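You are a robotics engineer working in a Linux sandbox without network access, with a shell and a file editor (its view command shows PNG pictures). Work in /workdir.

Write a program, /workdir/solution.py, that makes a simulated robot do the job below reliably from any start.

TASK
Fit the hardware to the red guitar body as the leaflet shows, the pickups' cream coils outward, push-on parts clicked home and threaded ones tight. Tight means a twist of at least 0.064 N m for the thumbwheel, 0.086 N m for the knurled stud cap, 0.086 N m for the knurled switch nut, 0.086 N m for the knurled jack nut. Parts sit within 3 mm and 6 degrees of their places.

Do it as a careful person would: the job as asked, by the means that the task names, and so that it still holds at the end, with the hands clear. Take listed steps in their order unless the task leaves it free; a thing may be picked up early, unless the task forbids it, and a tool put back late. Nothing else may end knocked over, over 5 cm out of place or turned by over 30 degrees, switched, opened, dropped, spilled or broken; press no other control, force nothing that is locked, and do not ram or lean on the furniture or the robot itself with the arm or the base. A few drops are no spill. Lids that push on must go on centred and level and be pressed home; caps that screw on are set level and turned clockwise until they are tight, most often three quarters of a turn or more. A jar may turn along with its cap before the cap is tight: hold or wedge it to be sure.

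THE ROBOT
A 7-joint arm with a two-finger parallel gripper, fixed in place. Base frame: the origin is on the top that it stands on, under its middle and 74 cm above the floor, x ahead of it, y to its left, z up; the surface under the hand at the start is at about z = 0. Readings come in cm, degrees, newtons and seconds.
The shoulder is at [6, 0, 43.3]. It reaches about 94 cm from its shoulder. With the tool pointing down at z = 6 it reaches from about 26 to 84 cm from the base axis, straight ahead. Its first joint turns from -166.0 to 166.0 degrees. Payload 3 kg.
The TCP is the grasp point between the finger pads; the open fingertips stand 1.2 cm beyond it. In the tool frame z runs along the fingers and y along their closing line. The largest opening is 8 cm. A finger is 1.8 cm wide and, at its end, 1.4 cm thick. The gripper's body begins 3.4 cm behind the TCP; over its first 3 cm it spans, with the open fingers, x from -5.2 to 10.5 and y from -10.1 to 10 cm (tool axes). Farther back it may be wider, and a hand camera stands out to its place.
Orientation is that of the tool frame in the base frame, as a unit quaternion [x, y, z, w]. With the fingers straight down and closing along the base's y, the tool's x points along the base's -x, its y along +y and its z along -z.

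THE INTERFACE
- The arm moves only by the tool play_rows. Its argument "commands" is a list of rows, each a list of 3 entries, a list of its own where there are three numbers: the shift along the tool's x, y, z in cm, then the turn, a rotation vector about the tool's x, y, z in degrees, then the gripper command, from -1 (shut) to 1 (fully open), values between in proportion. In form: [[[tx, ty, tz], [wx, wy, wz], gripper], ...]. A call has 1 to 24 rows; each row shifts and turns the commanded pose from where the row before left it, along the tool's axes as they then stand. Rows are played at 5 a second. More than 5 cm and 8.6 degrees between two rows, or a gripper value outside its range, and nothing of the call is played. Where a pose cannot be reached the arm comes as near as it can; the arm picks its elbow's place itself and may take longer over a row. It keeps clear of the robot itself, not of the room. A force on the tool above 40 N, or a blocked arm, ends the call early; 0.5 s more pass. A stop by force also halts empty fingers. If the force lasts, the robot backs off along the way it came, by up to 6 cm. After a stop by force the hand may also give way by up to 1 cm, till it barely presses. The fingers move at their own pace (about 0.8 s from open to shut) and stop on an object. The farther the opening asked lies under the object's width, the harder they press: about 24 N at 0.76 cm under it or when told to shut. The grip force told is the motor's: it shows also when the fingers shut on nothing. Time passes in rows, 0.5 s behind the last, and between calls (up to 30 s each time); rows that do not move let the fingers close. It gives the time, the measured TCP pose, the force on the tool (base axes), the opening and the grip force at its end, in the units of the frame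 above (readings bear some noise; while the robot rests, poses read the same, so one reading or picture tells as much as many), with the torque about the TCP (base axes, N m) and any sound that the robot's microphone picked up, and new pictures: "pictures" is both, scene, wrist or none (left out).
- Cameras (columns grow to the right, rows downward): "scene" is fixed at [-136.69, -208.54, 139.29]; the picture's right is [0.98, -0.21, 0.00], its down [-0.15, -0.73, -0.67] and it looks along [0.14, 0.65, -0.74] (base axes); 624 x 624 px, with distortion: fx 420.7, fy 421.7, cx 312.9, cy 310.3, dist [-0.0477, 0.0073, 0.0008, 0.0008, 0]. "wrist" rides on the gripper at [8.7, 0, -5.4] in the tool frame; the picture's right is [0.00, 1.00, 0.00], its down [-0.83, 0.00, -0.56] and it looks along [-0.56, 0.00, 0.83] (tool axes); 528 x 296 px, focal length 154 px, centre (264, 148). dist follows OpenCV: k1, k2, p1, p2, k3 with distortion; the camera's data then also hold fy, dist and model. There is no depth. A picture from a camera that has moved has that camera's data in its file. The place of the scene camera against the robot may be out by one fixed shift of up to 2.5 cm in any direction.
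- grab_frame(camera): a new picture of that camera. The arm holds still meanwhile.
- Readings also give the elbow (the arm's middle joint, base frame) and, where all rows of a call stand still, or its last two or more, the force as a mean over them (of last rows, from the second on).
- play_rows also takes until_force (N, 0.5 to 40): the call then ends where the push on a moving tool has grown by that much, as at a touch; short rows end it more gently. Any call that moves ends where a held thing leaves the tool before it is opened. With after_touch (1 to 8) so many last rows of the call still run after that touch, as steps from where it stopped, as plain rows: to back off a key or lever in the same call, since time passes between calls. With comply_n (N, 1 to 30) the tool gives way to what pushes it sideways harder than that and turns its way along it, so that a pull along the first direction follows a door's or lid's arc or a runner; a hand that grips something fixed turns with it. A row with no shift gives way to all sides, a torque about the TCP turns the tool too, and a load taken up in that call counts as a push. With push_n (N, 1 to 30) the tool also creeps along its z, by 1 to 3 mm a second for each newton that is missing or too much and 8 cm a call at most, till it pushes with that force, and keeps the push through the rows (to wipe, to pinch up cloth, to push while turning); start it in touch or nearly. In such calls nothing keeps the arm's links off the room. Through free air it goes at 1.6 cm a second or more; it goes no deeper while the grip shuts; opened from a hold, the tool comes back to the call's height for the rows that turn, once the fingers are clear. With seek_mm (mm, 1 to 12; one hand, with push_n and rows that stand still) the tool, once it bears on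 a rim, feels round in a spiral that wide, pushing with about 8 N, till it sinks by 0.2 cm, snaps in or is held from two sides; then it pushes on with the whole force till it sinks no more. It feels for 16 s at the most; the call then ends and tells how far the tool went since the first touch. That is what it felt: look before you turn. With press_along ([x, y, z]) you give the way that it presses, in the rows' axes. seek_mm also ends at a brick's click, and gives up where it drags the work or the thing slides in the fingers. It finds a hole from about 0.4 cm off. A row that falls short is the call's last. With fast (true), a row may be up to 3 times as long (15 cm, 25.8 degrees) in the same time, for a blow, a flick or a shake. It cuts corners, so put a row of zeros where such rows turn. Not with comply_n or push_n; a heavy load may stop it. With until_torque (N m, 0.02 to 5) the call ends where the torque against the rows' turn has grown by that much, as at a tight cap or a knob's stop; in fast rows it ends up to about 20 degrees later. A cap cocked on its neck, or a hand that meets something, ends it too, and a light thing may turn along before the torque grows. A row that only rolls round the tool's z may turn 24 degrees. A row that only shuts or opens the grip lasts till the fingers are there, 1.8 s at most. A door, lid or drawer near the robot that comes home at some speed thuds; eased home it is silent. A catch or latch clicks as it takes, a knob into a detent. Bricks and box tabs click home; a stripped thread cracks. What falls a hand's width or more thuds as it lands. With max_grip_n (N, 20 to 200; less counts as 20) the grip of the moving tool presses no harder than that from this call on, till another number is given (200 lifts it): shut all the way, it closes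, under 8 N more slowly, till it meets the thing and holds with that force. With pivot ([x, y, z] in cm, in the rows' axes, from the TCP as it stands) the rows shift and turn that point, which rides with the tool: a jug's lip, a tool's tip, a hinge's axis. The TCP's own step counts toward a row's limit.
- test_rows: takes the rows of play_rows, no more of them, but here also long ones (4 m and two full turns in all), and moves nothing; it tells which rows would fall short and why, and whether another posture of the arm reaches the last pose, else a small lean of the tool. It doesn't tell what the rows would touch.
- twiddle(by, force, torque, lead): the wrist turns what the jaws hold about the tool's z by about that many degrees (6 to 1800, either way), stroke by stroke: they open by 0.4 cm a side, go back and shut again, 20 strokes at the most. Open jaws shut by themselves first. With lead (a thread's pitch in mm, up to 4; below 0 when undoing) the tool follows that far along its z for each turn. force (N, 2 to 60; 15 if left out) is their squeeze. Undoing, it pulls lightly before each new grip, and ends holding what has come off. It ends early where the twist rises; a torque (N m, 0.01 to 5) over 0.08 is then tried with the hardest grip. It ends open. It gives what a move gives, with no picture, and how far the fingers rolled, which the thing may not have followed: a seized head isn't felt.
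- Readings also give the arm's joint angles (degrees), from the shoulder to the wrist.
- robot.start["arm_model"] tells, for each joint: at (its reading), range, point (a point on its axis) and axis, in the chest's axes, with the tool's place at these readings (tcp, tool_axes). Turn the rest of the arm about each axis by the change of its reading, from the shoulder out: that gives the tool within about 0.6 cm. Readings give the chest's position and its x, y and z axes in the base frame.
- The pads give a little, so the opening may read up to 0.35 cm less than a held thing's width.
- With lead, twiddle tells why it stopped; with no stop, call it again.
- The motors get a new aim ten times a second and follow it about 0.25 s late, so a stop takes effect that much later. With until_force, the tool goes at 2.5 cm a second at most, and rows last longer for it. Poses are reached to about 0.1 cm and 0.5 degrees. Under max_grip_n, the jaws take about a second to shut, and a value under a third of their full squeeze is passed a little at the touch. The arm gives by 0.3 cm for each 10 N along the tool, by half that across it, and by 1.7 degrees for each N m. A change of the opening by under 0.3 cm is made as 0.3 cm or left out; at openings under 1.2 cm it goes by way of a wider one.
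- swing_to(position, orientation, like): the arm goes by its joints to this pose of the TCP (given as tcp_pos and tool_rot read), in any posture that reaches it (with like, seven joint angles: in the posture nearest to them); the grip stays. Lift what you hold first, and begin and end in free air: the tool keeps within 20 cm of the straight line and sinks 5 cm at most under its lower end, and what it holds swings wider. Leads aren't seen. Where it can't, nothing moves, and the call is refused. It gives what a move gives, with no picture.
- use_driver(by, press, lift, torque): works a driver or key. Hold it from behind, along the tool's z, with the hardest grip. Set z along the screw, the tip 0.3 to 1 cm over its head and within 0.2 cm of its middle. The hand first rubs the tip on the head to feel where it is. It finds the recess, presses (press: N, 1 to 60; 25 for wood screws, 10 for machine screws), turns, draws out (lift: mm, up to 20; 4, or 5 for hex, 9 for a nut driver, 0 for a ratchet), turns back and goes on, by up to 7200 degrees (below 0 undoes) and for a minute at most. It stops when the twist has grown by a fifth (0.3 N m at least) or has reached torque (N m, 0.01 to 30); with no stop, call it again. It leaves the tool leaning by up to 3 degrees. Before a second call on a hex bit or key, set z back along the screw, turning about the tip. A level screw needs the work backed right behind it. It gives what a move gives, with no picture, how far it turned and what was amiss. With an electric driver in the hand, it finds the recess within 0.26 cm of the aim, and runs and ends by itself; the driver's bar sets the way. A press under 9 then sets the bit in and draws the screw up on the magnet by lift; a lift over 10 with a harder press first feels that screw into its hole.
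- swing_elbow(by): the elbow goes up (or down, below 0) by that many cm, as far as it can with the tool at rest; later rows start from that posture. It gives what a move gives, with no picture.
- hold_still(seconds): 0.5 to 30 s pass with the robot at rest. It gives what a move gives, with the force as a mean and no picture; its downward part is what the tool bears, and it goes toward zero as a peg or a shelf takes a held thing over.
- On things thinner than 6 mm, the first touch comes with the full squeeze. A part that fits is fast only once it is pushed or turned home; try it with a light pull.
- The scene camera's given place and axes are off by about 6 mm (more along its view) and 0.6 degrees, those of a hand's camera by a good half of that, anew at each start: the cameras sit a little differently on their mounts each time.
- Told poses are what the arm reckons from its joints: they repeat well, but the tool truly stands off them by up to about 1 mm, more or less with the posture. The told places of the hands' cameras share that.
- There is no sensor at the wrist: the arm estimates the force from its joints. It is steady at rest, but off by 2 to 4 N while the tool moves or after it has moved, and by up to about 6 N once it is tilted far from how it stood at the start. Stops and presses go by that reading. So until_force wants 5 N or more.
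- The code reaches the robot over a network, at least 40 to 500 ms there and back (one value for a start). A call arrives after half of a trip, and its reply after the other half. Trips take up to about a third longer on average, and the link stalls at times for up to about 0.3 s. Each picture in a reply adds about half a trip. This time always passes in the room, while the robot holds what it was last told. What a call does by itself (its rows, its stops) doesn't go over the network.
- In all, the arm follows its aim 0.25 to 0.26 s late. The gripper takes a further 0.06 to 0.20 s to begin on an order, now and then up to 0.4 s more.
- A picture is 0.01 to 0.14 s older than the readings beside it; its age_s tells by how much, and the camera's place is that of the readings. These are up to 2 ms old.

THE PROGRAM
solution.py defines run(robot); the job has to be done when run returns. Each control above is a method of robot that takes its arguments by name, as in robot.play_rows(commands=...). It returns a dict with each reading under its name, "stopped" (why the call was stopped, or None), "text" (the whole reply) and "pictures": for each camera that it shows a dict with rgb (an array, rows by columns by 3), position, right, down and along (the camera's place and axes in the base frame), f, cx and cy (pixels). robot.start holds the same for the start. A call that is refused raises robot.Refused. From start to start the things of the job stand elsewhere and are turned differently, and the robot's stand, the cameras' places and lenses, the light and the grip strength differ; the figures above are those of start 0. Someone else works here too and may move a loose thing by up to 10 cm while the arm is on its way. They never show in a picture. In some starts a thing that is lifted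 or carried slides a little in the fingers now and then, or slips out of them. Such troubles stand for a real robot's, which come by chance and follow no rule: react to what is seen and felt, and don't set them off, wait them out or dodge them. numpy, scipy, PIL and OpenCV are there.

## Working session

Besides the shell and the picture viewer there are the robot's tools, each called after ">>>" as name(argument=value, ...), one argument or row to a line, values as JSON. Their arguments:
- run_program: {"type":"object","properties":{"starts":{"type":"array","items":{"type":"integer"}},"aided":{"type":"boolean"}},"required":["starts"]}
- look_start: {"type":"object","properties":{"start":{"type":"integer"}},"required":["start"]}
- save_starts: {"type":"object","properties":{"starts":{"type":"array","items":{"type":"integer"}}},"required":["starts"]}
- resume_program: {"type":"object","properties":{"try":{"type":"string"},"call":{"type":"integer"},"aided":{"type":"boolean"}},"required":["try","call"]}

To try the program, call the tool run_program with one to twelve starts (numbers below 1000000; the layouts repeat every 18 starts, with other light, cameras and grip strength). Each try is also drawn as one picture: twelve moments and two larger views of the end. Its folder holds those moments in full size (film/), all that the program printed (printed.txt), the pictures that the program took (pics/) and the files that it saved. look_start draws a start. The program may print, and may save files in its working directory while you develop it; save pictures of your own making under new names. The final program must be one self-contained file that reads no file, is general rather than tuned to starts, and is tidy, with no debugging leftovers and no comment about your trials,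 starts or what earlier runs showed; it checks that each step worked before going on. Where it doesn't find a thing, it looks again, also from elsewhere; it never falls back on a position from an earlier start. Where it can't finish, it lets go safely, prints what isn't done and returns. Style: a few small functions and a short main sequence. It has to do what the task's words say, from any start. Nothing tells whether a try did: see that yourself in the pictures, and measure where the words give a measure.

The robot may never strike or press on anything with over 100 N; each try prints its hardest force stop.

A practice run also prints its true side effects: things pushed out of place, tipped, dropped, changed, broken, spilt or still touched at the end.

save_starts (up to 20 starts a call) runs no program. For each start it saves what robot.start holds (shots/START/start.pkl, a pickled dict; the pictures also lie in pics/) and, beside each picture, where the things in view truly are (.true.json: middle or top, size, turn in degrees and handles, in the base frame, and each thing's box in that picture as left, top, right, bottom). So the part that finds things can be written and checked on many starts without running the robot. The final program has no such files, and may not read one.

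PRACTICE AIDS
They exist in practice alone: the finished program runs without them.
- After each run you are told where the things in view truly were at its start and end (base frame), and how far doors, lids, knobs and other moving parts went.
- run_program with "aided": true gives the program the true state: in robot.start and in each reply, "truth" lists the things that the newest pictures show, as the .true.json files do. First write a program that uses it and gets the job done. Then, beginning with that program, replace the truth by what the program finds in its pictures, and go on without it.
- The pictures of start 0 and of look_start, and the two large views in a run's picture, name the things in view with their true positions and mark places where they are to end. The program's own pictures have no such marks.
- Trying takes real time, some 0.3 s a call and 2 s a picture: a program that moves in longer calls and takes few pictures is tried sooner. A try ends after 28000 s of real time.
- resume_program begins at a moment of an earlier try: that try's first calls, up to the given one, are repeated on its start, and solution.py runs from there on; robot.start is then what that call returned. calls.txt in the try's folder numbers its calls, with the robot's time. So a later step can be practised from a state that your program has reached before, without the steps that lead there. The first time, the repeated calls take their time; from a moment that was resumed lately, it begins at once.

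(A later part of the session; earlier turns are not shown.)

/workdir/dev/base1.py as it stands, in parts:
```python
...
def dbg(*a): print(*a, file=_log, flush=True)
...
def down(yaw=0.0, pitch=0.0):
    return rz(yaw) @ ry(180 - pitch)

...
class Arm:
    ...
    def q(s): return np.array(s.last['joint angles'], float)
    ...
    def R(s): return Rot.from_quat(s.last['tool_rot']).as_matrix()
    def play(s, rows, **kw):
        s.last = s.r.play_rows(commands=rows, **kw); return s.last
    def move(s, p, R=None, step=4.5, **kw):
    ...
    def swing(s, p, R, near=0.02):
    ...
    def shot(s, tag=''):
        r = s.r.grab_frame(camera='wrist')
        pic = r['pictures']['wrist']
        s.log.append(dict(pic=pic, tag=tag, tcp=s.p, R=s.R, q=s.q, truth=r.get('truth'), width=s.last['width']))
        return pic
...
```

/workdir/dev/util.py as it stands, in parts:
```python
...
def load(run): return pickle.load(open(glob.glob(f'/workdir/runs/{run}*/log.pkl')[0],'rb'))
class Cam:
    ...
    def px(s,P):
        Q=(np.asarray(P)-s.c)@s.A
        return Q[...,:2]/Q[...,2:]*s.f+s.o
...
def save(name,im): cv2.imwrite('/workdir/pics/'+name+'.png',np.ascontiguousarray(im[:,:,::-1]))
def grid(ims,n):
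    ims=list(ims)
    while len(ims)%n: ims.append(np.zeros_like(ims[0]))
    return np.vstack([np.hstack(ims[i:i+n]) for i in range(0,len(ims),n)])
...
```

View /workdir/pics/a.png

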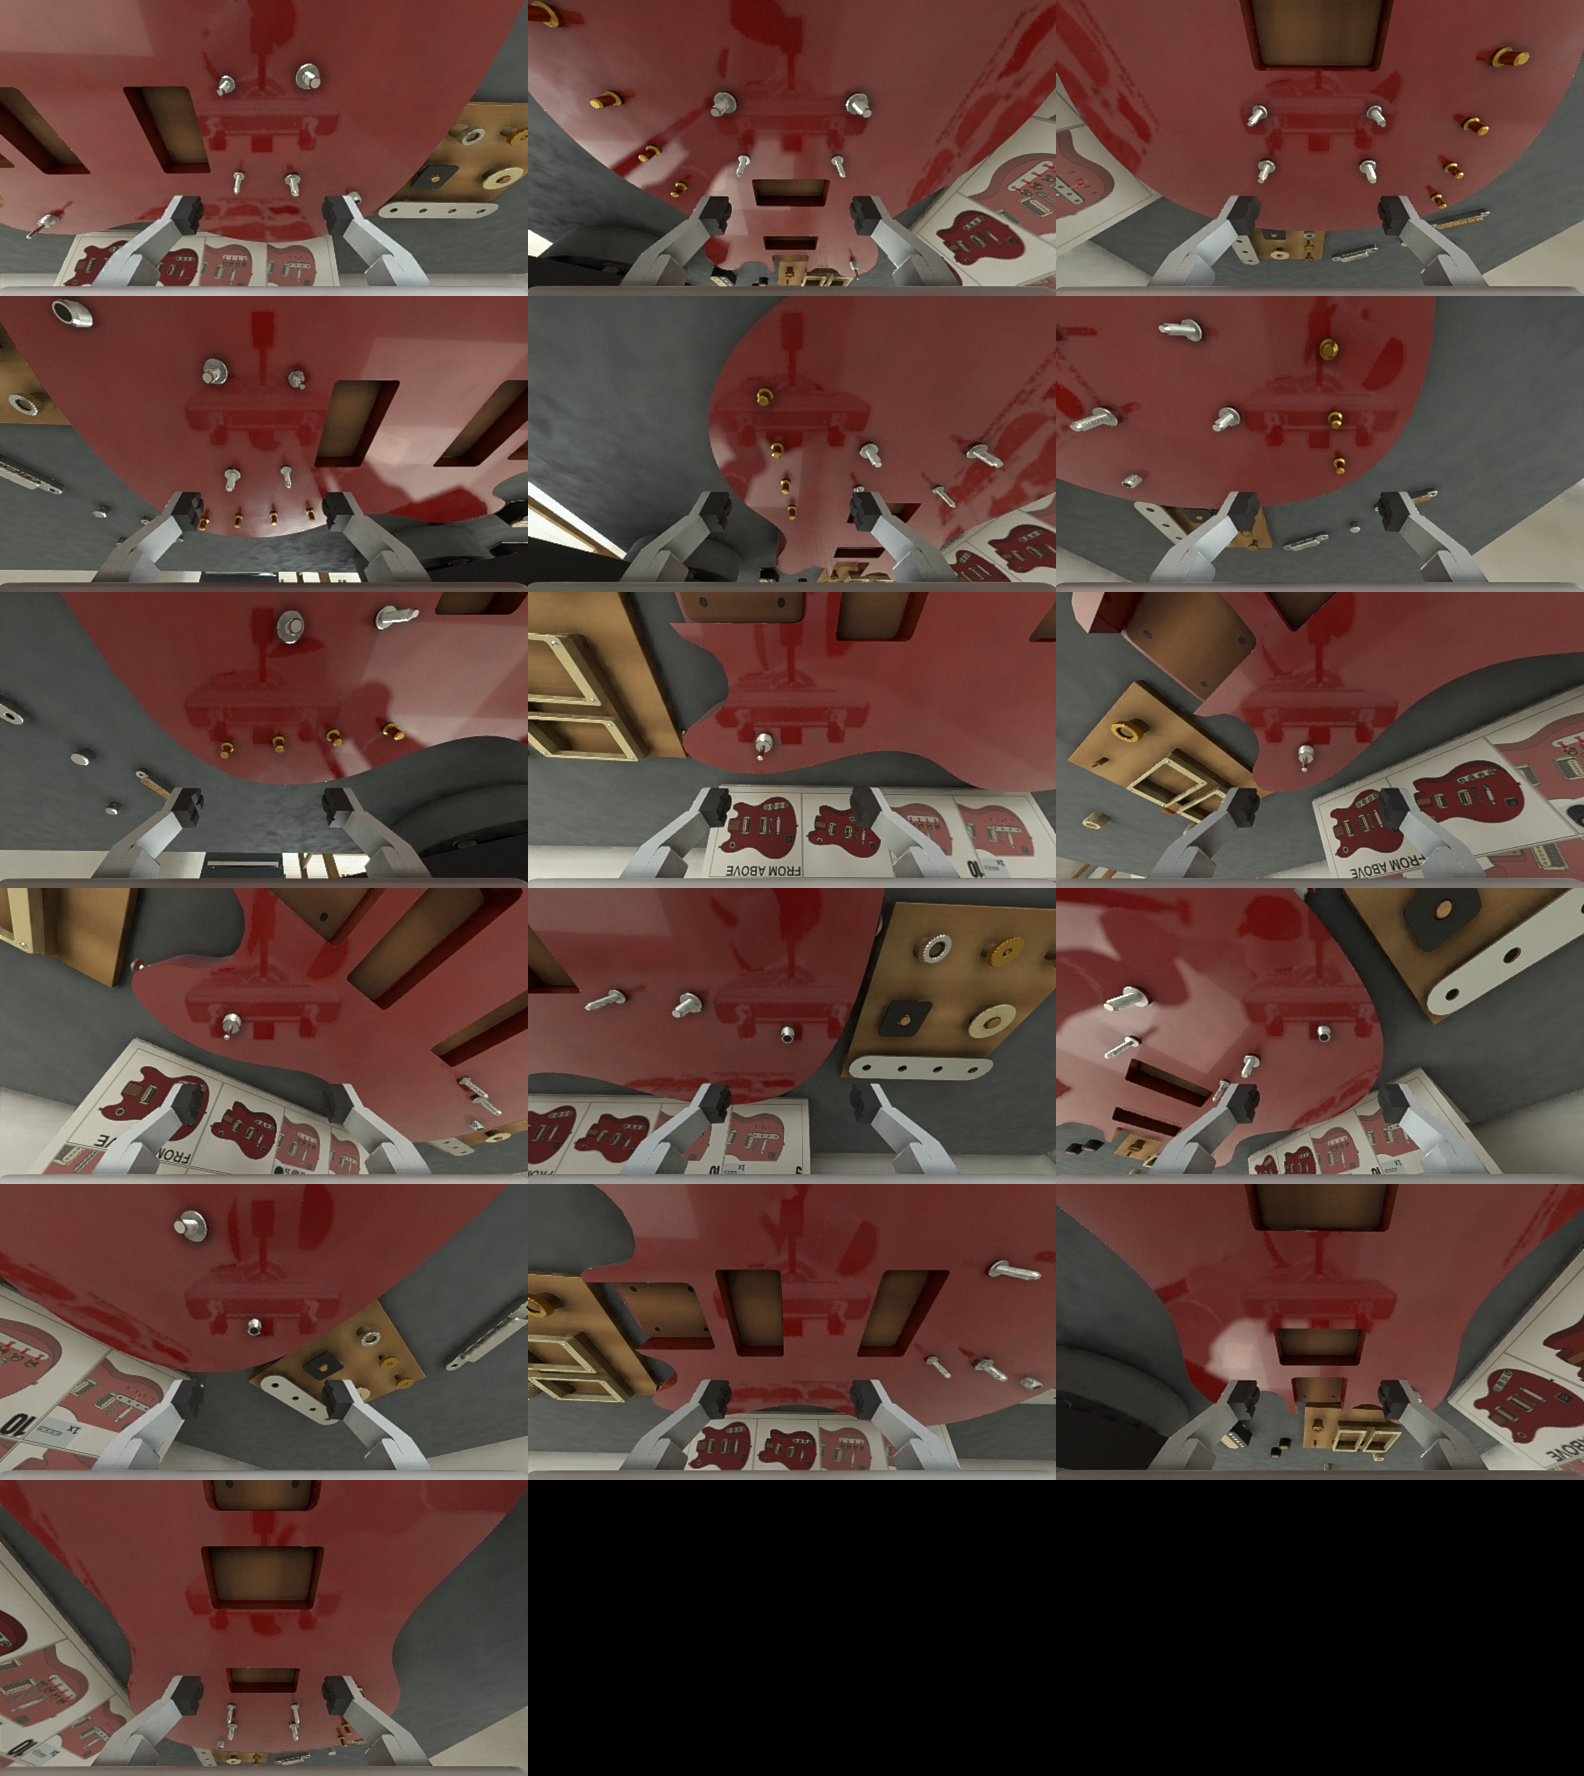

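```bash
cd /workdir/dev; cat > m1.py <<'E'
from util import *
L=load('008')
e=np.array([0.08,-0.09,0.16,-0.29,0.02,0])
ims=[]
for l in L[49:55]:
    c=Cam(l['pic'],e);im=cv2.resize(l['pic']['rgb'][170:296,164:364],None,fx=4,fy=4,interpolation=cv2.INTER_CUBIC)
    for s in(-1,1):
      for p in [(0.9,0,1.2),(-0.9,0,1.2),(.9,0,0),(.9,1.4,1.2),(.9,0,-1)]:
        u=c.px(l['tcp']+l['R']@np.array([p[0],s*(p[1]+l['width']/2),p[2]]));u=(u-[164,170]+.5)*4-.5
        if s>0: cv2.circle(im,tuple(np.round(u).astype(int)),2,(0,255,0),-1)
    ims.append(im)
save('a',grid(ims,2))
E
python m1.py
```

```text
(no output)
```

View /workdir/pics/a.png

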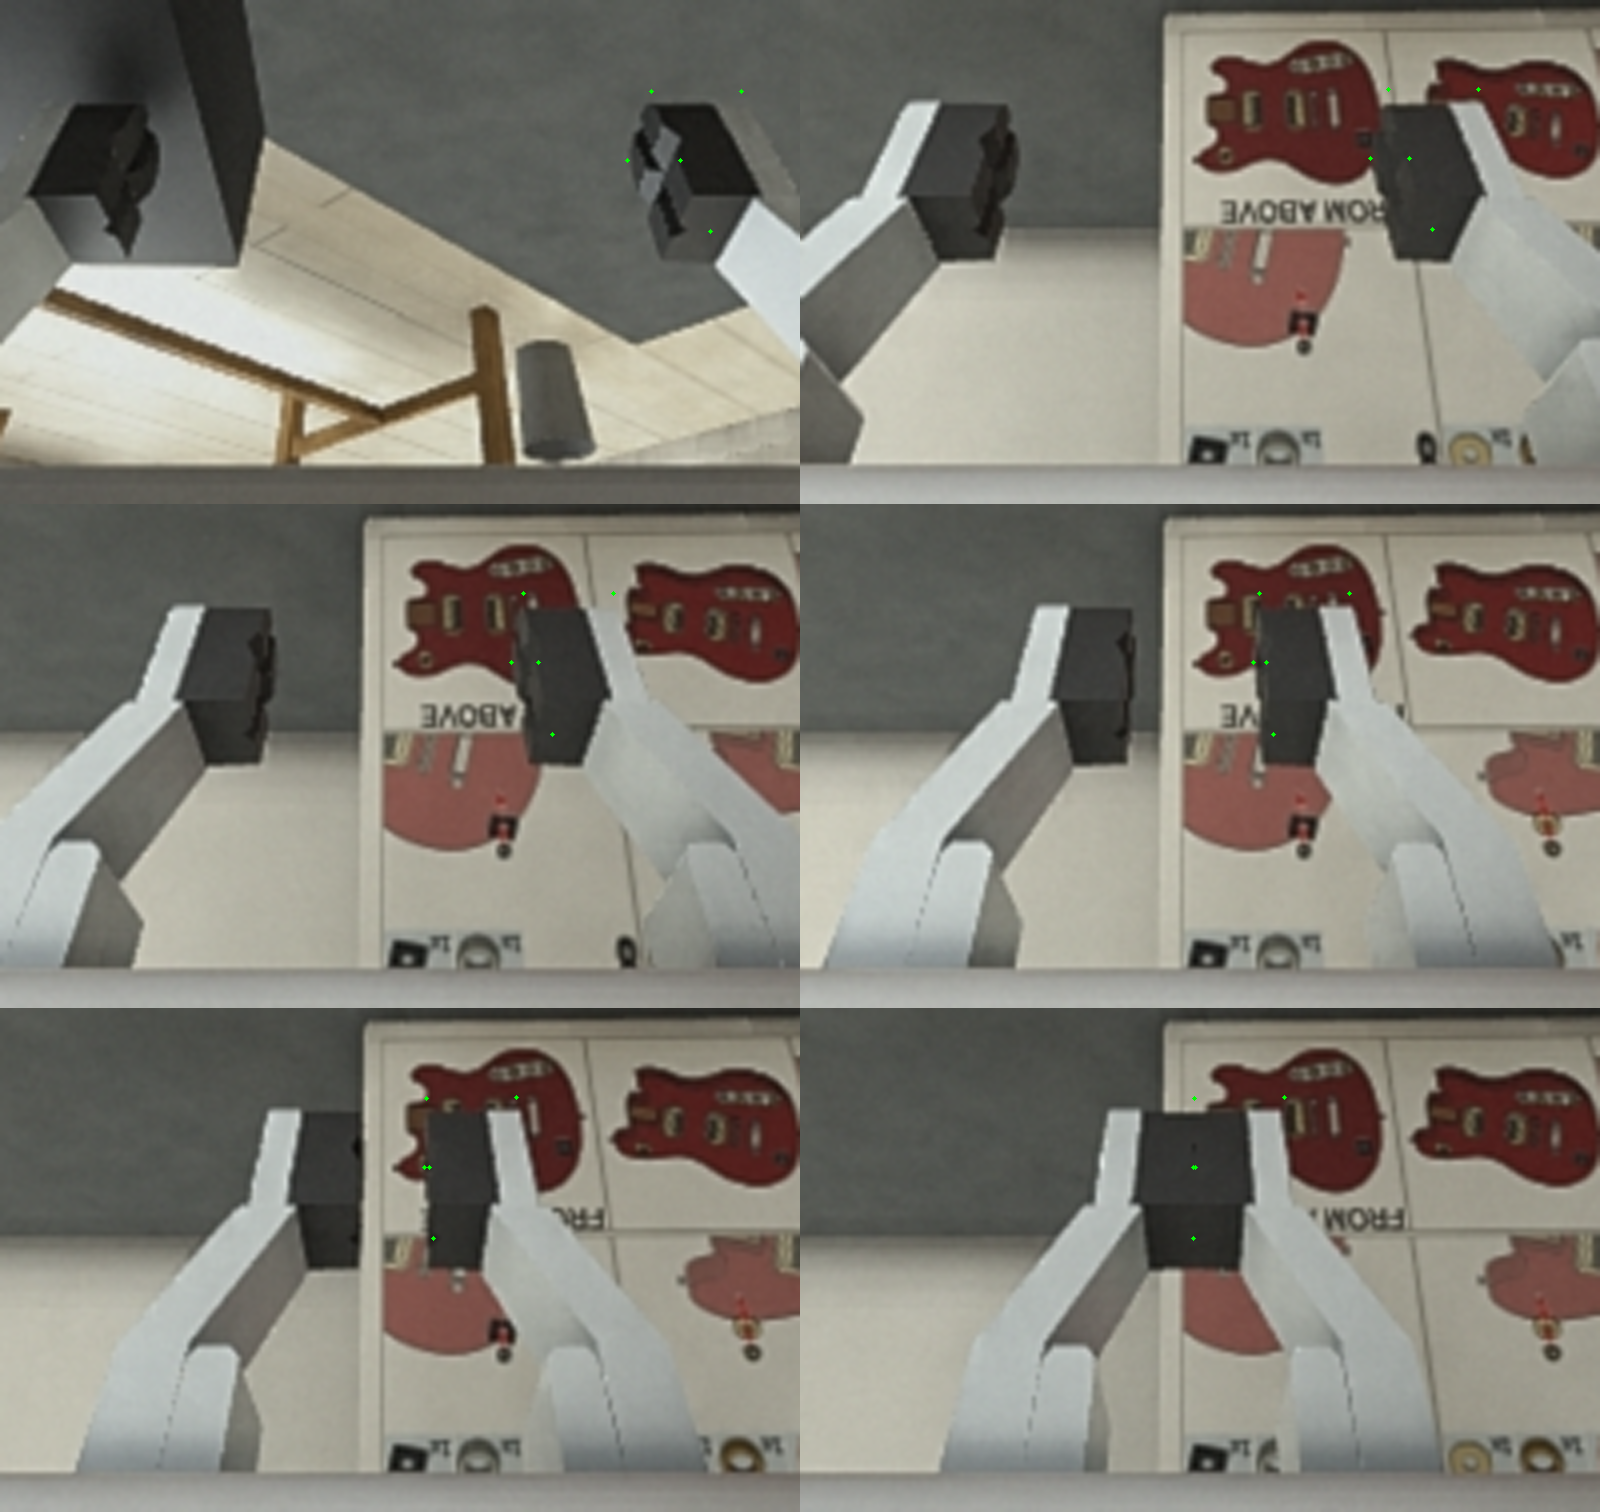

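```bash
cd /workdir/dev; cat > fit.py <<'E'
from util import *
from scipy.ndimage import map_coordinates, gaussian_filter1d
def rz(a):
    c, s = np.cos(np.radians(a)), np.sin(np.radians(a))
    return np.array([[c, -s, 0], [s, c, 0], [0, 0, 1]])
def handmask(width=8):
    m=np.ones((296,528),'u1');m[280:]=0
    for s in(-1,1):
        w=width/2
        pts=np.array([[263.5+s*(w*14-8),188],[263.5+s*(w*17+28),188],[263.5+s*(w*25+85),290],[263.5+s*(w*18+15),290],[263.5+s*(w*14-8),245]])
        cv2.fillPoly(m,[pts.astype('i4')],0)
    m[:3]=0;m[:,:3]=0;m[:,-3:]=0
    return m
def steps(ch,uv,n,reach,sign=1,pref=0.0):
    """offset along n of strongest step (rising along n if sign>0)"""
    t=np.arange(-reach-1,reach+1.01,.25)
    P=uv[:,None]+n[:,None]*t[None,:,None]
    tg=n[:,::-1]*[1,-1]
    v=sum(cv2.remap(ch,(P[...,0]+k*tg[:,:1]).astype('f4'),(P[...,1]+k*tg[:,1:]).astype('f4'),cv2.INTER_LINEAR,borderMode=cv2.BORDER_REPLICATE) for k in(-.7,0,.7))/3
    g=gaussian_filter1d(v,2.4,axis=1,order=1)*4
    g=abs(g) if sign==0 else g*sign
    sc=g*np.exp(-pref*(t/reach)**2)
    i=np.argmax(sc[:,4:-4],1)+4;r=np.arange(len(uv))
    a,b,c=g[r,i-1],g[r,i],g[r,i+1]
    ok=(b>=a)&(b>=c)
    d=np.clip(.5*(a-c)/np.minimum(a-2*b+c,-1e-9),-1,1)
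    return t[i]+d*.25,b*ok
def gn(res,x,prior,sc,it=3,h=1e-4):
    x=np.array(x,float);x0=x.copy()
    for k in range(it):
        f=res(x);J=np.stack([(res(x+h*d)-f)/h for d in np.eye(len(x))],1);w=1/(1+(f/sc)**2)**2
        H=J.T@(J*w[:,None])+np.diag(prior)
        x=x-np.linalg.solve(H,J.T@(w*f)+prior*(x-x0))
    return x,res(x),H
def rect(cx,cy,hx,hy,z,cut=.5,step=.25,sides='+-ud'):
    P=[];N=[]
    for s,(nx,ny) in zip('+-ud',[(1,0),(-1,0),(0,1),(0,-1)]):
        if s not in sides: continue
        m=13
        for t in np.linspace(-1,1,m):
            P.append([cx+nx*hx+(ny!=0)*t*(hx-cut),cy+ny*hy+(nx!=0)*t*(hy-cut),z]);N.append([nx,ny,0])
    return np.array(P),np.array(N,float)
def normals2d(cam,P,N):
    T=np.cross(N,[0,0,1.]);uv=cam.px(P);t=cam.px(P+.01*T)-uv;t/=np.linalg.norm(t,axis=1,keepdims=True)
    n=t[:,::-1]*[1,-1];n*=np.sign(((cam.px(P+.01*N)-uv)*n).sum(1))[:,None]
    return uv,n
def visible(cam,P,uv,mask):
    ok=((P-cam.c)@cam.A[:,2]>2)&(uv[:,0]>0)&(uv[:,0]<527)&(uv[:,1]>0)&(uv[:,1]<295)
    i=np.clip(np.nan_to_num(uv),0,[527,295]).round().astype(int)
    return ok&(mask[i[:,1],i[:,0]]>0)
E
cat > m2.py <<'E'
from fit import *
L=load('008')[:22]
M=handmask()
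def model(x):
    bx,by,yaw,z,c1,c2,hx1,hy1,hx2,hy2,y2=x[:11]
    A=[rect(c1,0,hx1,hy1,z),rect(c2,y2,hx2,hy2,z)]
    P=np.vstack([a[0] for a in A]);N=np.vstack([a[1] for a in A]);R=rz(yaw)
    return P@R.T+[bx,by,0],N@R.T
x=np.array([39.1,-5.6,-133,4.2,-1.53,8.64,1.98,3.52,1.98,3.52,0,0.08,-0.09,0.16,-0.29,0.02,0,0])
prior=np.array([0,0,0,0,1e6,0,0,0,0,0,0,.1,.1,.1,.1,.1,.1,1e2])+1e-6
CH=[np.log(l['pic']['rgb'].astype('f4')@np.array([1,.5,.5],'f4')+20) for l in L]
CH=[l['pic']['rgb'].astype('f4')@np.array([.6,.3,.1],'f4') for l in L]
for reach in(4,3,2,1.5):
    P,N=model(x);obs=[]
    for l,ch in zip(L,CH):
        c=Cam(l['pic'],x[11:]);uv,n=normals2d(c,P,N);ok=visible(c,P,uv,M)
        if ok.sum()==0: obs.append(None);continue
        d,g=steps(ch,uv[ok],n[ok],reach);k=g>2
        obs.append((np.where(ok)[0][k],(uv[ok]+n[ok]*d[:,None])[k],n[ok][k]))
    def res(x):
        P,N=model(x)
        return np.concatenate([((Cam(l['pic'],x[11:]).px(P[o[0]])-o[1])*o[2]).sum(1) for l,o in zip(L,obs) if o])
    x,f,H=gn(res,x,prior,reach/4)
    np.set_printoptions(precision=3)
    print(x,len(f),np.median(abs(f)))
print(np.sqrt(np.diag(np.linalg.inv(H)))*.2)
k=0
for i,o in enumerate(obs):
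    if o: print(i,len(o[0]),np.median(abs(f[k:k+len(o[0])])).round(2),end=' | ');k+=len(o[0])
np.save('x008.npy',x)
E
timeout 300 python m2.py
```

```text
[  39.173   -5.556 -133.061    5.288   -1.53     8.678    2.002    3.563    2.004    3.559   -0.003    0.084    0.499   -0.796   -0.43     0.028    0.002   -0.002] 1390 0.14712893831863783
[  39.174   -5.557 -133.056    5.356   -1.53     8.68     2.003    3.564    2.004    3.559   -0.005    0.083    0.535   -0.85    -0.439    0.034   -0.004   -0.002] 1395 0.1451654038099002
[  39.175   -5.556 -133.054    5.407   -1.53     8.681    2.002    3.563    2.004    3.557   -0.005    0.083    0.562   -0.89    -0.445    0.037   -0.008   -0.002] 1394 0.13918871030514252
[  39.176   -5.556 -133.049    5.423   -1.53     8.683    2.002    3.562    2.004    3.555   -0.006    0.082    0.569   -0.902   -0.452    0.042   -0.013   -0.003] 1395 0.13538820167835938
[0.001 0.001 0.025 0.211 0.    0.002 0.001 0.001 0.001 0.001 0.005 0.002 0.119 0.174 0.007 0.007 0.005 0.   ]
0 104 0.11 | 1 104 0.08 | 2 104 0.17 | 3 104 0.13 | 4 87 0.09 | 5 52 0.07 | 6 87 0.12 | 7 104 0.14 | 8 33 0.25 | 9 89 0.1 | 10 30 0.33 | 12 15 0.09 | 13 25 0.2 | 14 11 0.74 | 15 68 0.19 | 16 18 0.08 | 17 78 0.12 | 19 104 0.24 | 20 74 0.2 | 21 104 0.09 | 
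```

```bash
cd /workdir/dev; sed -i 's/prior=np.array(\[0,0,0,0,1e6/prior=np.array([0,0,0,1e6,1e6/' m2.py; timeout 300 python m2.py | tail -4; cat > m3.py <<'E'
from fit import *
L=load('008')[:22]
x=np.load('x008.npy');R=rz(x[2]);o=np.array([x[0],x[1],0])
posts=dict(s1=(-10.8,4.13),s2=(-10.8,-4.13),p1=(-6,3.7),p2=(-6,-3.7),jack=(-16.8,6.6),sw=(15.3,10),k1=(-14.7,-11.6),k2=(-10.8,-11.1),k3=(-6.8,-10.6),k4=(-2.8,-10.1))
rows=[]
for k,p in posts.items():
    P=R@[p[0],p[1],4.9]+o;c=[]
    for i,l in enumerate(L):
        cam=Cam(l['pic'],x[11:]);uv=cam.px(P);d=(P-cam.c)@cam.A[:,2]
        if d>0 and 25<uv[0]<503 and 22<uv[1]<190: c.append((d,i,uv))
    c.sort(key=lambda t:t[0]);ims=[]
    for d,i,uv in c[:6]:
        u=uv.round().astype(int);im=cv2.resize(L[i]['pic']['rgb'][u[1]-21:u[1]+21,u[0]-24:u[0]+24],None,fx=5,fy=5,interpolation=cv2.INTER_CUBIC)
        cv2.putText(im,f'{k} {i}',(2,14),0,.5,(255,255,0));ims.append(im)
    while len(ims)<6: ims.append(np.zeros_like(ims[0]))
    rows.append(np.hstack(ims))
save('a',np.vstack(rows[:7]))
E
python m3.py
```

```text
[  39.178   -5.556 -133.049    4.2     -1.53     8.685    2.003    3.565    2.005    3.557   -0.005    0.08    -0.118    0.109   -0.452    0.042   -0.015   -0.003] 1394 0.1425753700879151
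[  39.18    -5.556 -133.048    4.2     -1.53     8.687    2.002    3.565    2.005    3.556   -0.006    0.078   -0.12     0.112   -0.458    0.048   -0.018   -0.003] 1394 0.13851626983351512
[0.001 0.001 0.025 0.    0.    0.002 0.001 0.001 0.001 0.001 0.005 0.002 0.002 0.004 0.007 0.007 0.005 0.   ]
0 104 0.1 | 1 104 0.1 | 2 104 0.19 | 3 104 0.14 | 4 87 0.07 | 5 52 0.07 | 6 87 0.16 | 7 104 0.13 | 8 32 0.3 | 9 89 0.13 | 10 30 0.32 | 12 15 0.13 | 13 25 0.15 | 14 11 0.72 | 15 68 0.16 | 16 18 0.05 | 17 78 0.12 | 19 104 0.29 | 20 74 0.18 | 21 104 0.09 | 
```

View /workdir/pics/a.png

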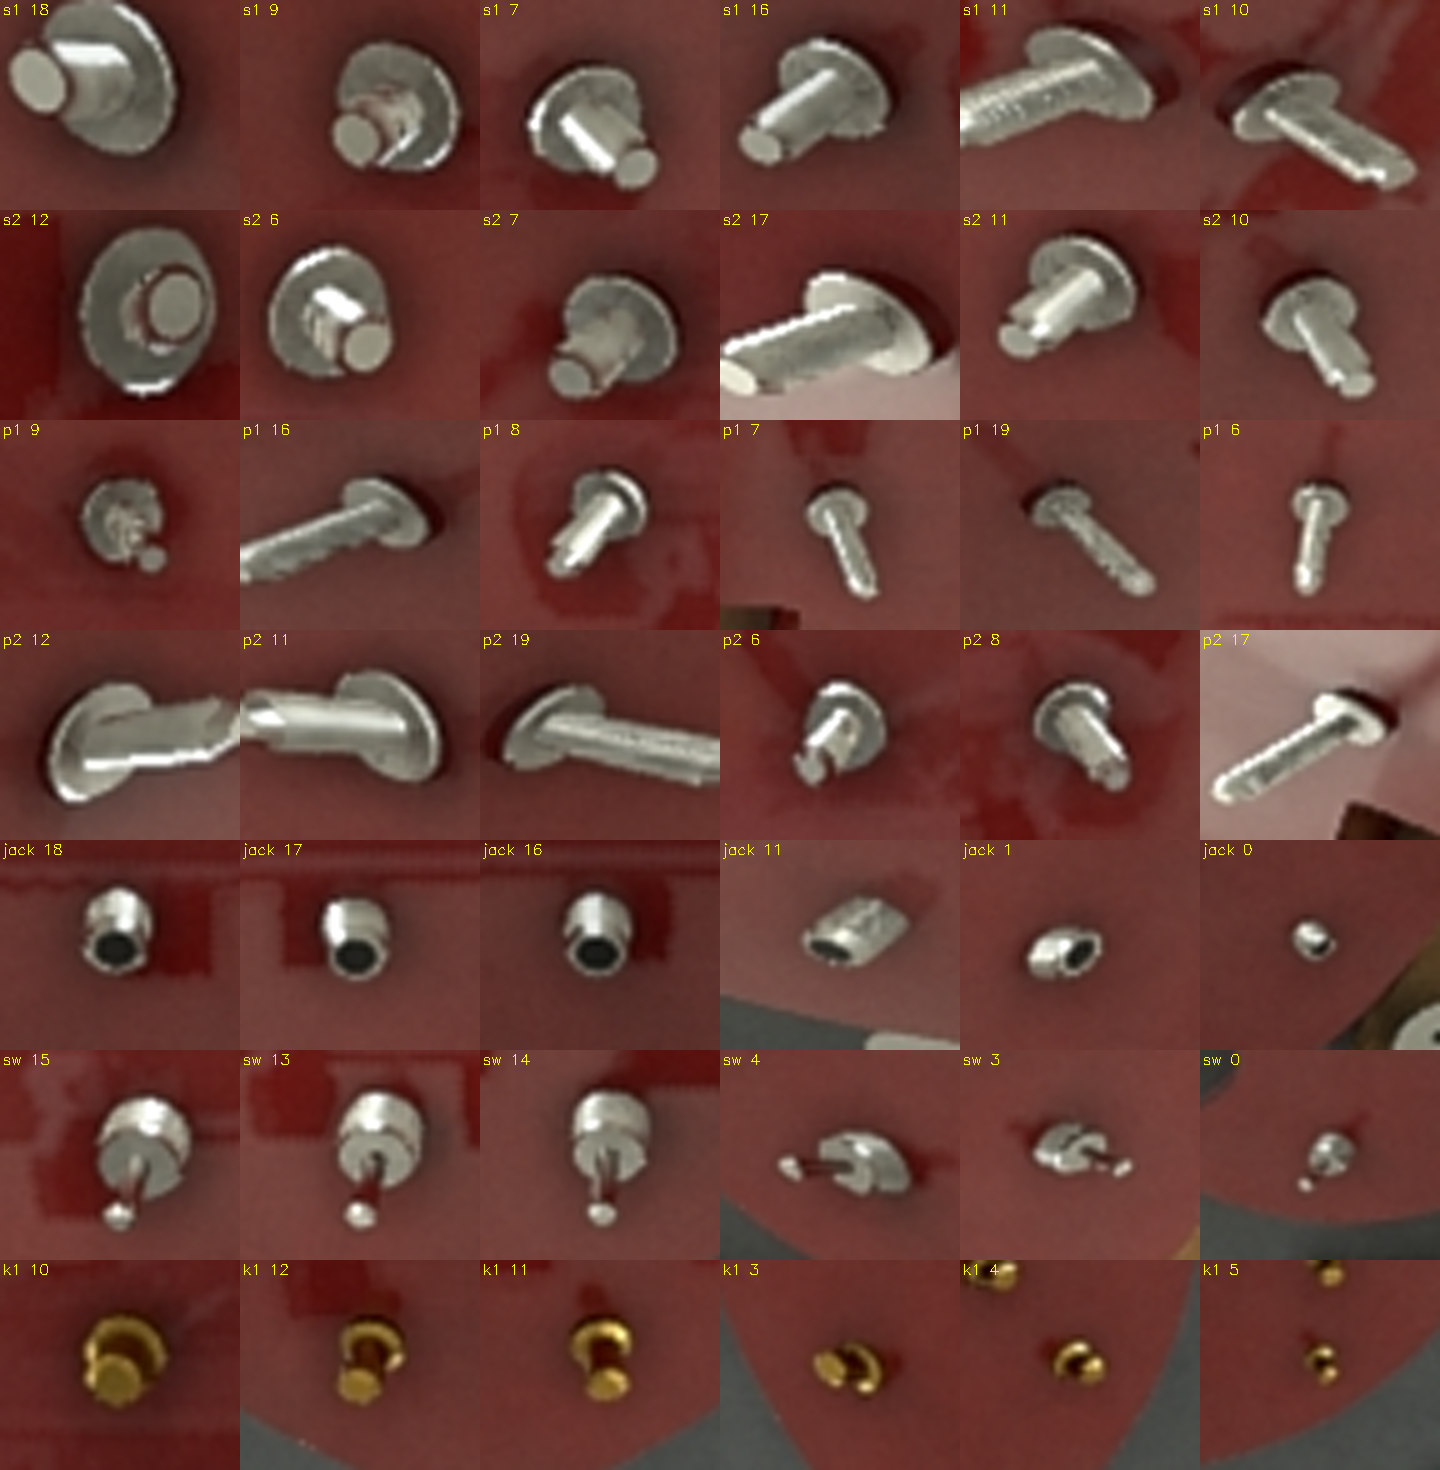

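```bash
cd /workdir/dev; cat > m4.py <<'E'
from fit import *
import sys
np.set_printoptions(precision=3)
L=load('008')[:22]
x=np.load('x008.npy');R=rz(x[2]);o=np.array([x[0],x[1],0])
Z=4.2
# x,y, (r,top)...
posts=dict(s1=(-10.8,4.13,.75,.2,.35,1.5,.27,1.7),s2=(-10.8,-4.13,.75,.2,.35,1.5,.27,1.7),p1=(-6,3.7,.5,.2,.2,1.7,.14,1.9),p2=(-6,-3.7,.5,.2,.2,1.7,.14,1.9),
 jack=(-16.8,6.6,.48,.7,.42,.9),sw=(15.3,10,.6,.6,.52,.8,.17,2.1),k1=(-14.7,-11.6,.5,.2,.3,1.2),k2=(-10.8,-11.1,.5,.2,.3,1.2),k3=(-6.8,-10.6,.5,.2,.3,1.2),k4=(-2.8,-10.1,.5,.2,.3,1.2))
a=np.linspace(0,2*np.pi,48,endpoint=False);C=np.c_[np.cos(a),np.sin(a),0*a]
from scipy.spatial import ConvexHull
def sd(cam,p,G):
    c=R@[p[0],p[1],Z]+o;z0=0;D=np.full(len(G),1e9)
    for r,z in np.reshape(p[2:],(-1,2)):
        uv=cam.px(np.vstack([c+C*r+[0,0,z0],c+C*r+[0,0,z]]));E=ConvexHull(uv).equations
        D=np.minimum(D,(G@E[:,:2].T+E[:,2]).max(1));z0=z
    return D
rows=[]
for k,p in posts.items():
    p=np.array(p);P=R@[p[0],p[1],4.9]+o;V=[]
    for i,l in enumerate(L):
        cam=Cam(l['pic'],x[11:]);uv=cam.px(P);d=(P-cam.c)@cam.A[:,2]
        if 0<d<19 and 32<uv[0]<496 and 28<uv[1]<188:
            u=uv.round().astype(int);g=np.stack(np.meshgrid(np.arange(u[0]-30,u[0]+31),np.arange(u[1]-26,u[1]+27)),-1).reshape(-1,2)
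            g=g[sd(cam,p,g)<4]
            im=l['pic']['rgb'][g[:,1],g[:,0]].astype(float)
            f=im[:,1]-(0 if k[0]!='k' else im[:,2]);bg=np.median(f[sd(cam,p,g)>2.5])
            al=np.clip((f-bg)/(70 if k[0]!='k' else 45),0,1)
            if bg<70: V.append((d,i,cam,g,al,u))
    V.sort(key=lambda t:t[0])
    res=lambda p:np.concatenate([1/(1+np.exp(sd(v[2],p,v[3])*3.))-v[4] for v in V])
    p,f,H=gn(res,p,np.ones(len(p))*3,1.0,it=10,h=3e-3)
    print(k,len(V),p,flush=True)
    ims=[]
    for d,i,cam,g,al,u in V[:6]:
        im=cv2.resize(L[i]['pic']['rgb'][u[1]-21:u[1]+21,u[0]-24:u[0]+24],None,fx=5,fy=5,interpolation=cv2.INTER_CUBIC)
        c=R@[p[0],p[1],Z]+o
        for r,z in np.reshape(p[2:],(-1,2)):
            cv2.polylines(im,[(((cam.px(c+C*r+[0,0,z])-u+[24,21]+.5)*5-.5)*8).astype('i4')],True,(0,255,0),1,cv2.LINE_AA,3)
        cv2.putText(im,f'{k} {i}',(2,14),0,.5,(255,255,0));ims.append(im)
    while len(ims)<6: ims.append(np.zeros_like(ims[0]))
    rows.append(np.hstack(ims))
save('a',np.vstack(rows[:8]))
E
timeout 500 python m4.py
```

```text
s1 11 [-10.511   4.107   0.575   0.479   0.299   1.605   0.234   1.919]
s2 9 [-10.515  -4.095   0.621   0.459   0.346   1.551   0.245   1.922]
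p1 7 [-5.908  3.681  0.392  0.379  0.201  1.782  0.154  2.007]
p2 8 [-5.919 -3.708  0.415  0.338  0.211  1.726  0.133  2.029]
jack 4 [-16.694   6.597   0.493   0.091   0.403   0.827]
sw 4 [15.094  9.946  0.59   0.334  0.538  0.825  0.121  2.199]
k1 4 [-14.678 -11.658   0.464   0.227   0.305   1.164]
k2 5 [-10.688 -11.122   0.442   0.173   0.259   1.206]
k3 6 [ -6.728 -10.549   0.464   0.183   0.266   1.235]
k4 4 [ -2.78  -10.016   0.431   0.176   0.257   1.206]
```

View /workdir/pics/a.png

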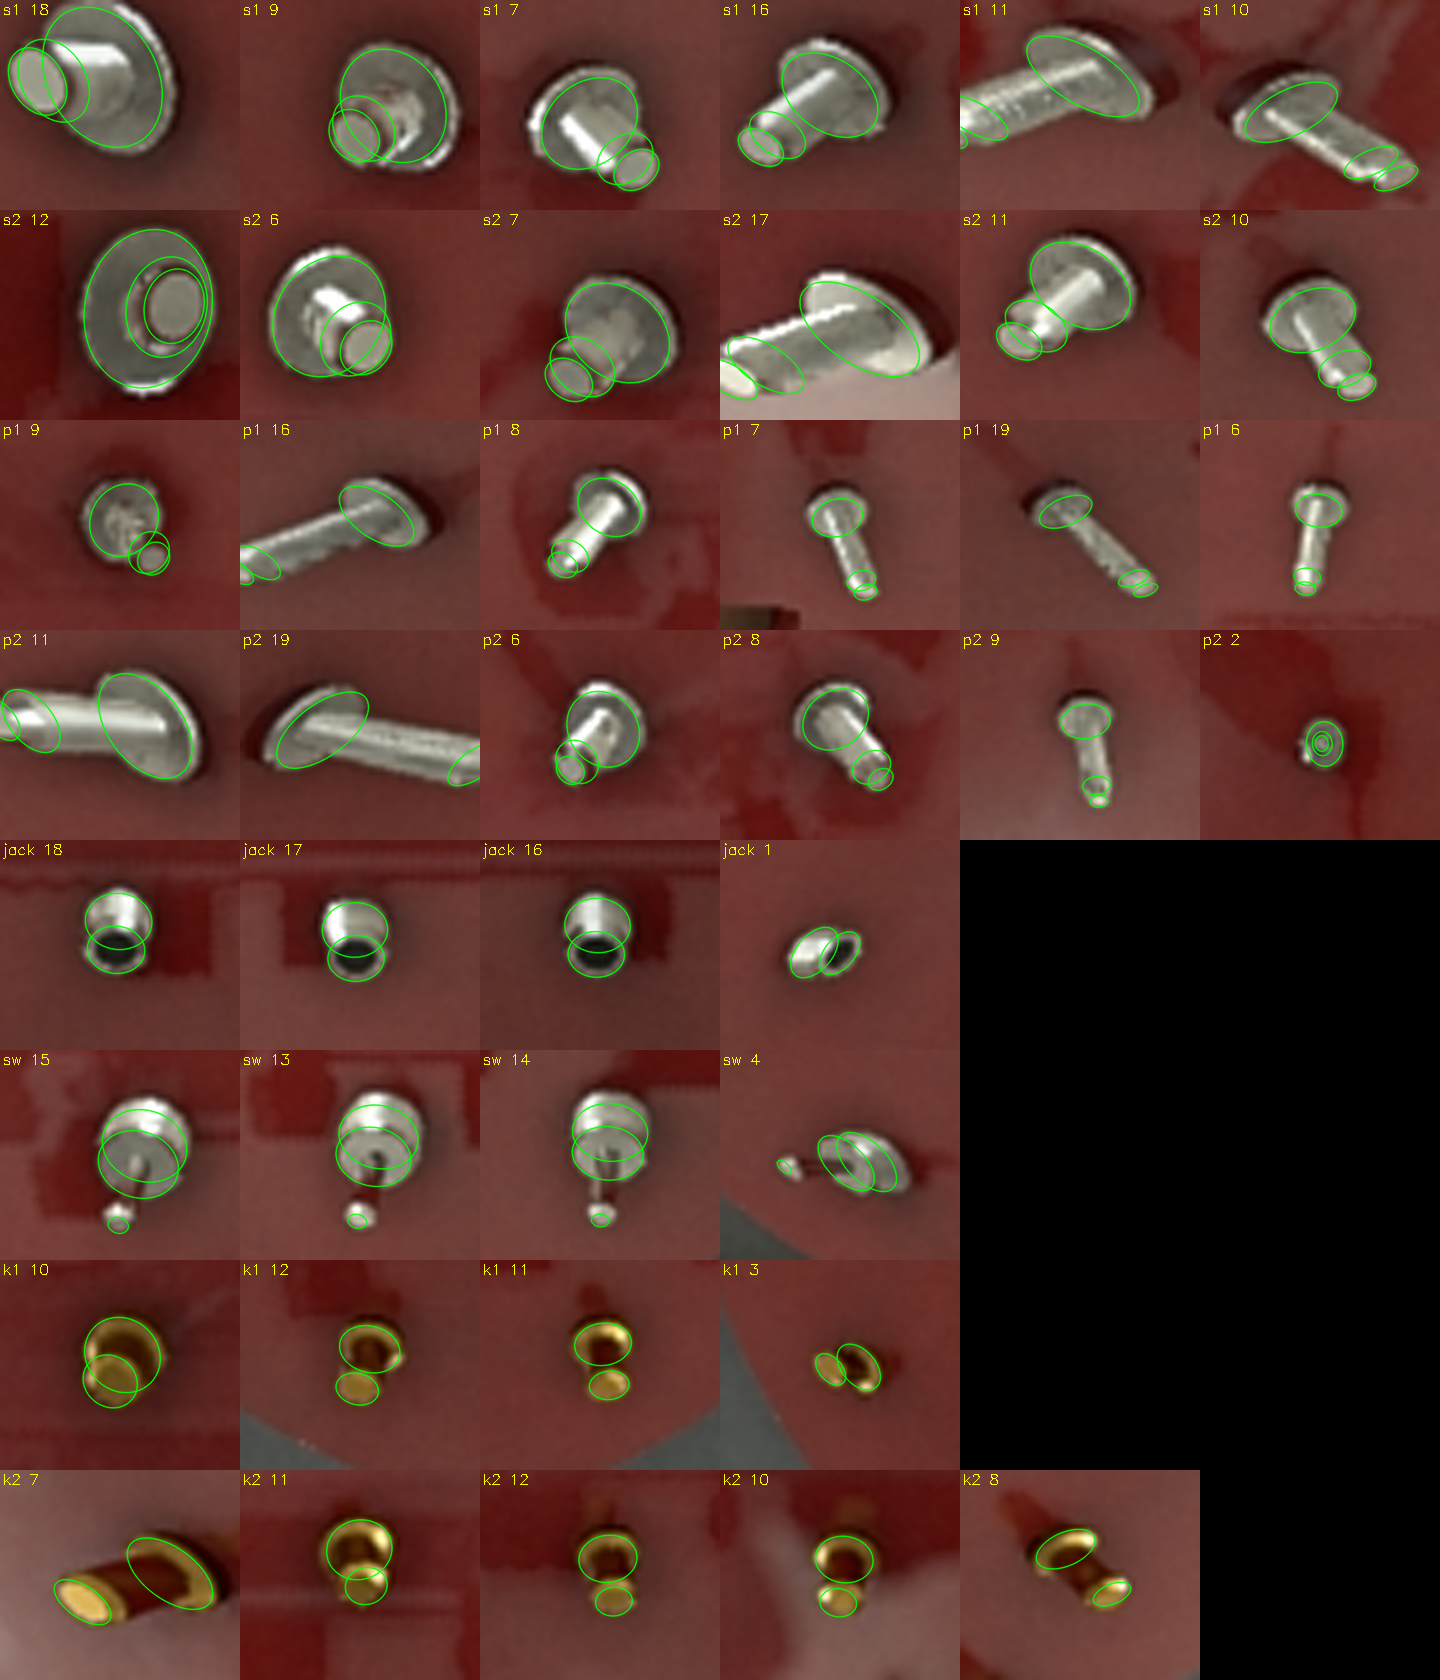

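```bash
cd /workdir
cat > dev/base2.py <<'E'

import json
BODY = (39.18, -5.556, -133.05); TOP = 4.2
def B(x, y, z=0): return rz(BODY[2]) @ [x, y, 0] + [BODY[0], BODY[1], TOP + z]
TRUTH = {}
def say(a, tag=''):
    l = a.last
    dbg(tag, 't', l['clock'], 'p', a.p, 'F', l['force'], 'M', l['moment'], 'w', l['width'], 'gf', l['grasp_force'], 'q7', a.q[6], 'stop', l['stopped'])
    extra = [x for x in l['text'].split('\n') if not any(x.startswith(k) for k in ('clock', 'tcp_pos', 'tool_rot', 'force', 'moment', 'width', 'grasp_force', 'joint', 'elbow', 'chest', 'truth'))]
    dbg('     ', ' / '.join(extra)[:700])
def grip(a, w, **kw):
    a.g = float(np.clip(w / 4 - 1, -1, 1)); a.play([[[0, 0, 0], [0, 0, 0], a.g]] * 2, **kw)
def still(a, n=1, **kw): return a.play([[[0, 0, 0], [0, 0, 0], a.g]] * n, **kw)
def goto(a, p, R):
    a.move(p, R)
    if np.linalg.norm(a.p - p) > .03: a.move(p, R)
def hop(a, p, R, z=14):
    if a.p[2] < z - 1: a.move([*a.p[:2], z])
    assert a.swing([p[0], p[1], z], R)
    goto(a, np.array(p, float), R)
def near(a, name, p):
    return min([t for t in a.log[-1]['truth'] if t['name'] == name], key=lambda t: np.linalg.norm(np.array(t['centre'][:2]) - p[:2]))
def az(p): return np.degrees(np.arctan2(p[1], p[0] - 6))
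E
cat dev/base1.py dev/base2.py > solution.py; cat >> solution.py <<'E'
def run(robot):
    a = Arm(robot)
    try:
        grip(a, 0)
        for p in (np.array([58, 22., 0]), B(-10, 10), B(3.5, 0)):
            R = down(az(p)); hop(a, p + [0, 0, 2.5], R); say(a, 'over')
            a.move(p, step=.15, until_force=6); say(a, 'touch')
            a.last = robot.hold_still(seconds=.5); say(a, 'still')
            a.move(a.p + [0, 0, -.2]); say(a, 'deeper')
            a.move(a.p + [0, 0, 1]); say(a, 'up')
        p = np.array([61.9, 16.6, 1.7]); R = down(az(p))
        a.g = 3.2 / 4 - 1
        hop(a, p + [0, 0, 4], R); a.shot('w')
        goto(a, p + [0, 0, 1.0], R); a.shot('w'); say(a, 'at')
        grip(a, 0, max_grip_n=30); say(a, 'grip')
        a.move(a.p + [0, 0, 3]); say(a, 'lift'); a.shot('held')
        dbg(near(a, 'thumbwheel', a.p))
        p = B(-5.91, -3.7, 2.0); R = down(az(p))
        hop(a, p + [0, 0, 1.6], R); say(a, 'hover'); a.shot('hover')
        dbg(near(a, 'thumbwheel', a.p), p)
        a.move(p + [0, 0, -.9], step=.15, until_force=6); say(a, 'touch'); a.shot('touch')
        dbg(near(a, 'thumbwheel', a.p), p)
    finally:
        a.save()
E
```

```text
(no output)
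```

>>> run_program(
  starts=[14],
  aided=true,
)

```text
start 14: the program ran to its end; ended at 54 s after 42 calls; force stops 0; side effects: gb wheel1 is still touched; picture: runs/009_start14/film.png
truly, at the start (base frame, cm): guitar body middle [39.1, -5.6, 3.2], turned -133.0 degrees; pickup middle [6.1, -18.3, 1.2], turned 144.0 degrees; pickup middle [-10.9, -16.3, 1.2], turned -44.0 degrees; tailpiece middle [59.6, 27.0, 0.7], turned 169.0 degrees; saddle bridge middle [40.3, 27.9, 0.7], turned -15.0 degrees; control plate middle [70.0, 8.5, 1.8], turned -135.0 degrees; switch disc middle [68.2, 15.2, 1.8], turned -135.0 degrees; jack plate middle [62.6, 9.5, 1.8], turned -135.0 degrees; pickup ring middle [21.1, -32.7, 2.1], turned -47.0 degrees; pickup ring middle [25.1, -37.0, 2.1], turned -47.0 degrees; knurled stud cap middle [49.5, 28.7, 0.6], turned -33.0 degrees; knurled stud cap middle [43.7, 37.3, 0.6], turned 21.0 degrees; knurled jack nut middle [58.3, 13.1, 2.0], turned -135.0 degrees; parts board middle [66.1, 12.4, 1.1], turned -135.0 degrees
truly, at the end (base frame, cm): guitar body middle [39.1, -5.6, 3.2], turned -133.0 degrees; pickup middle [6.1, -18.3, 1.2], turned 144.0 degrees; pickup middle [-10.9, -16.3, 1.2], turned -44.0 degrees; tailpiece middle [59.6, 27.0, 0.7], turned 169.0 degrees; saddle bridge middle [40.3, 27.9, 0.7], turned -15.0 degrees; control plate middle [70.0, 8.5, 1.8], turned -135.0 degrees; pickup ring middle [21.1, -32.7, 2.1], turned -47.0 degrees; pickup ring middle [25.1, -37.0, 2.1], turned -47.0 degrees; thumbwheel middle [65.4, 20.1, 1.9], turned -135.0 degrees; knurled stud cap middle [49.5, 28.7, 0.6], turned -33.0 degrees; thumbwheel middle [40.5, 1.3, 5.3], turned -148.0 degrees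; parts board middle [66.1, 12.4, 1.1], turned -135.0 degrees; leaflet middle [59.9, -27.3, 13.3], turned -134.0 degrees; parts board middle [21.4, -33.0, 1.1], turned -137.0 degrees
```

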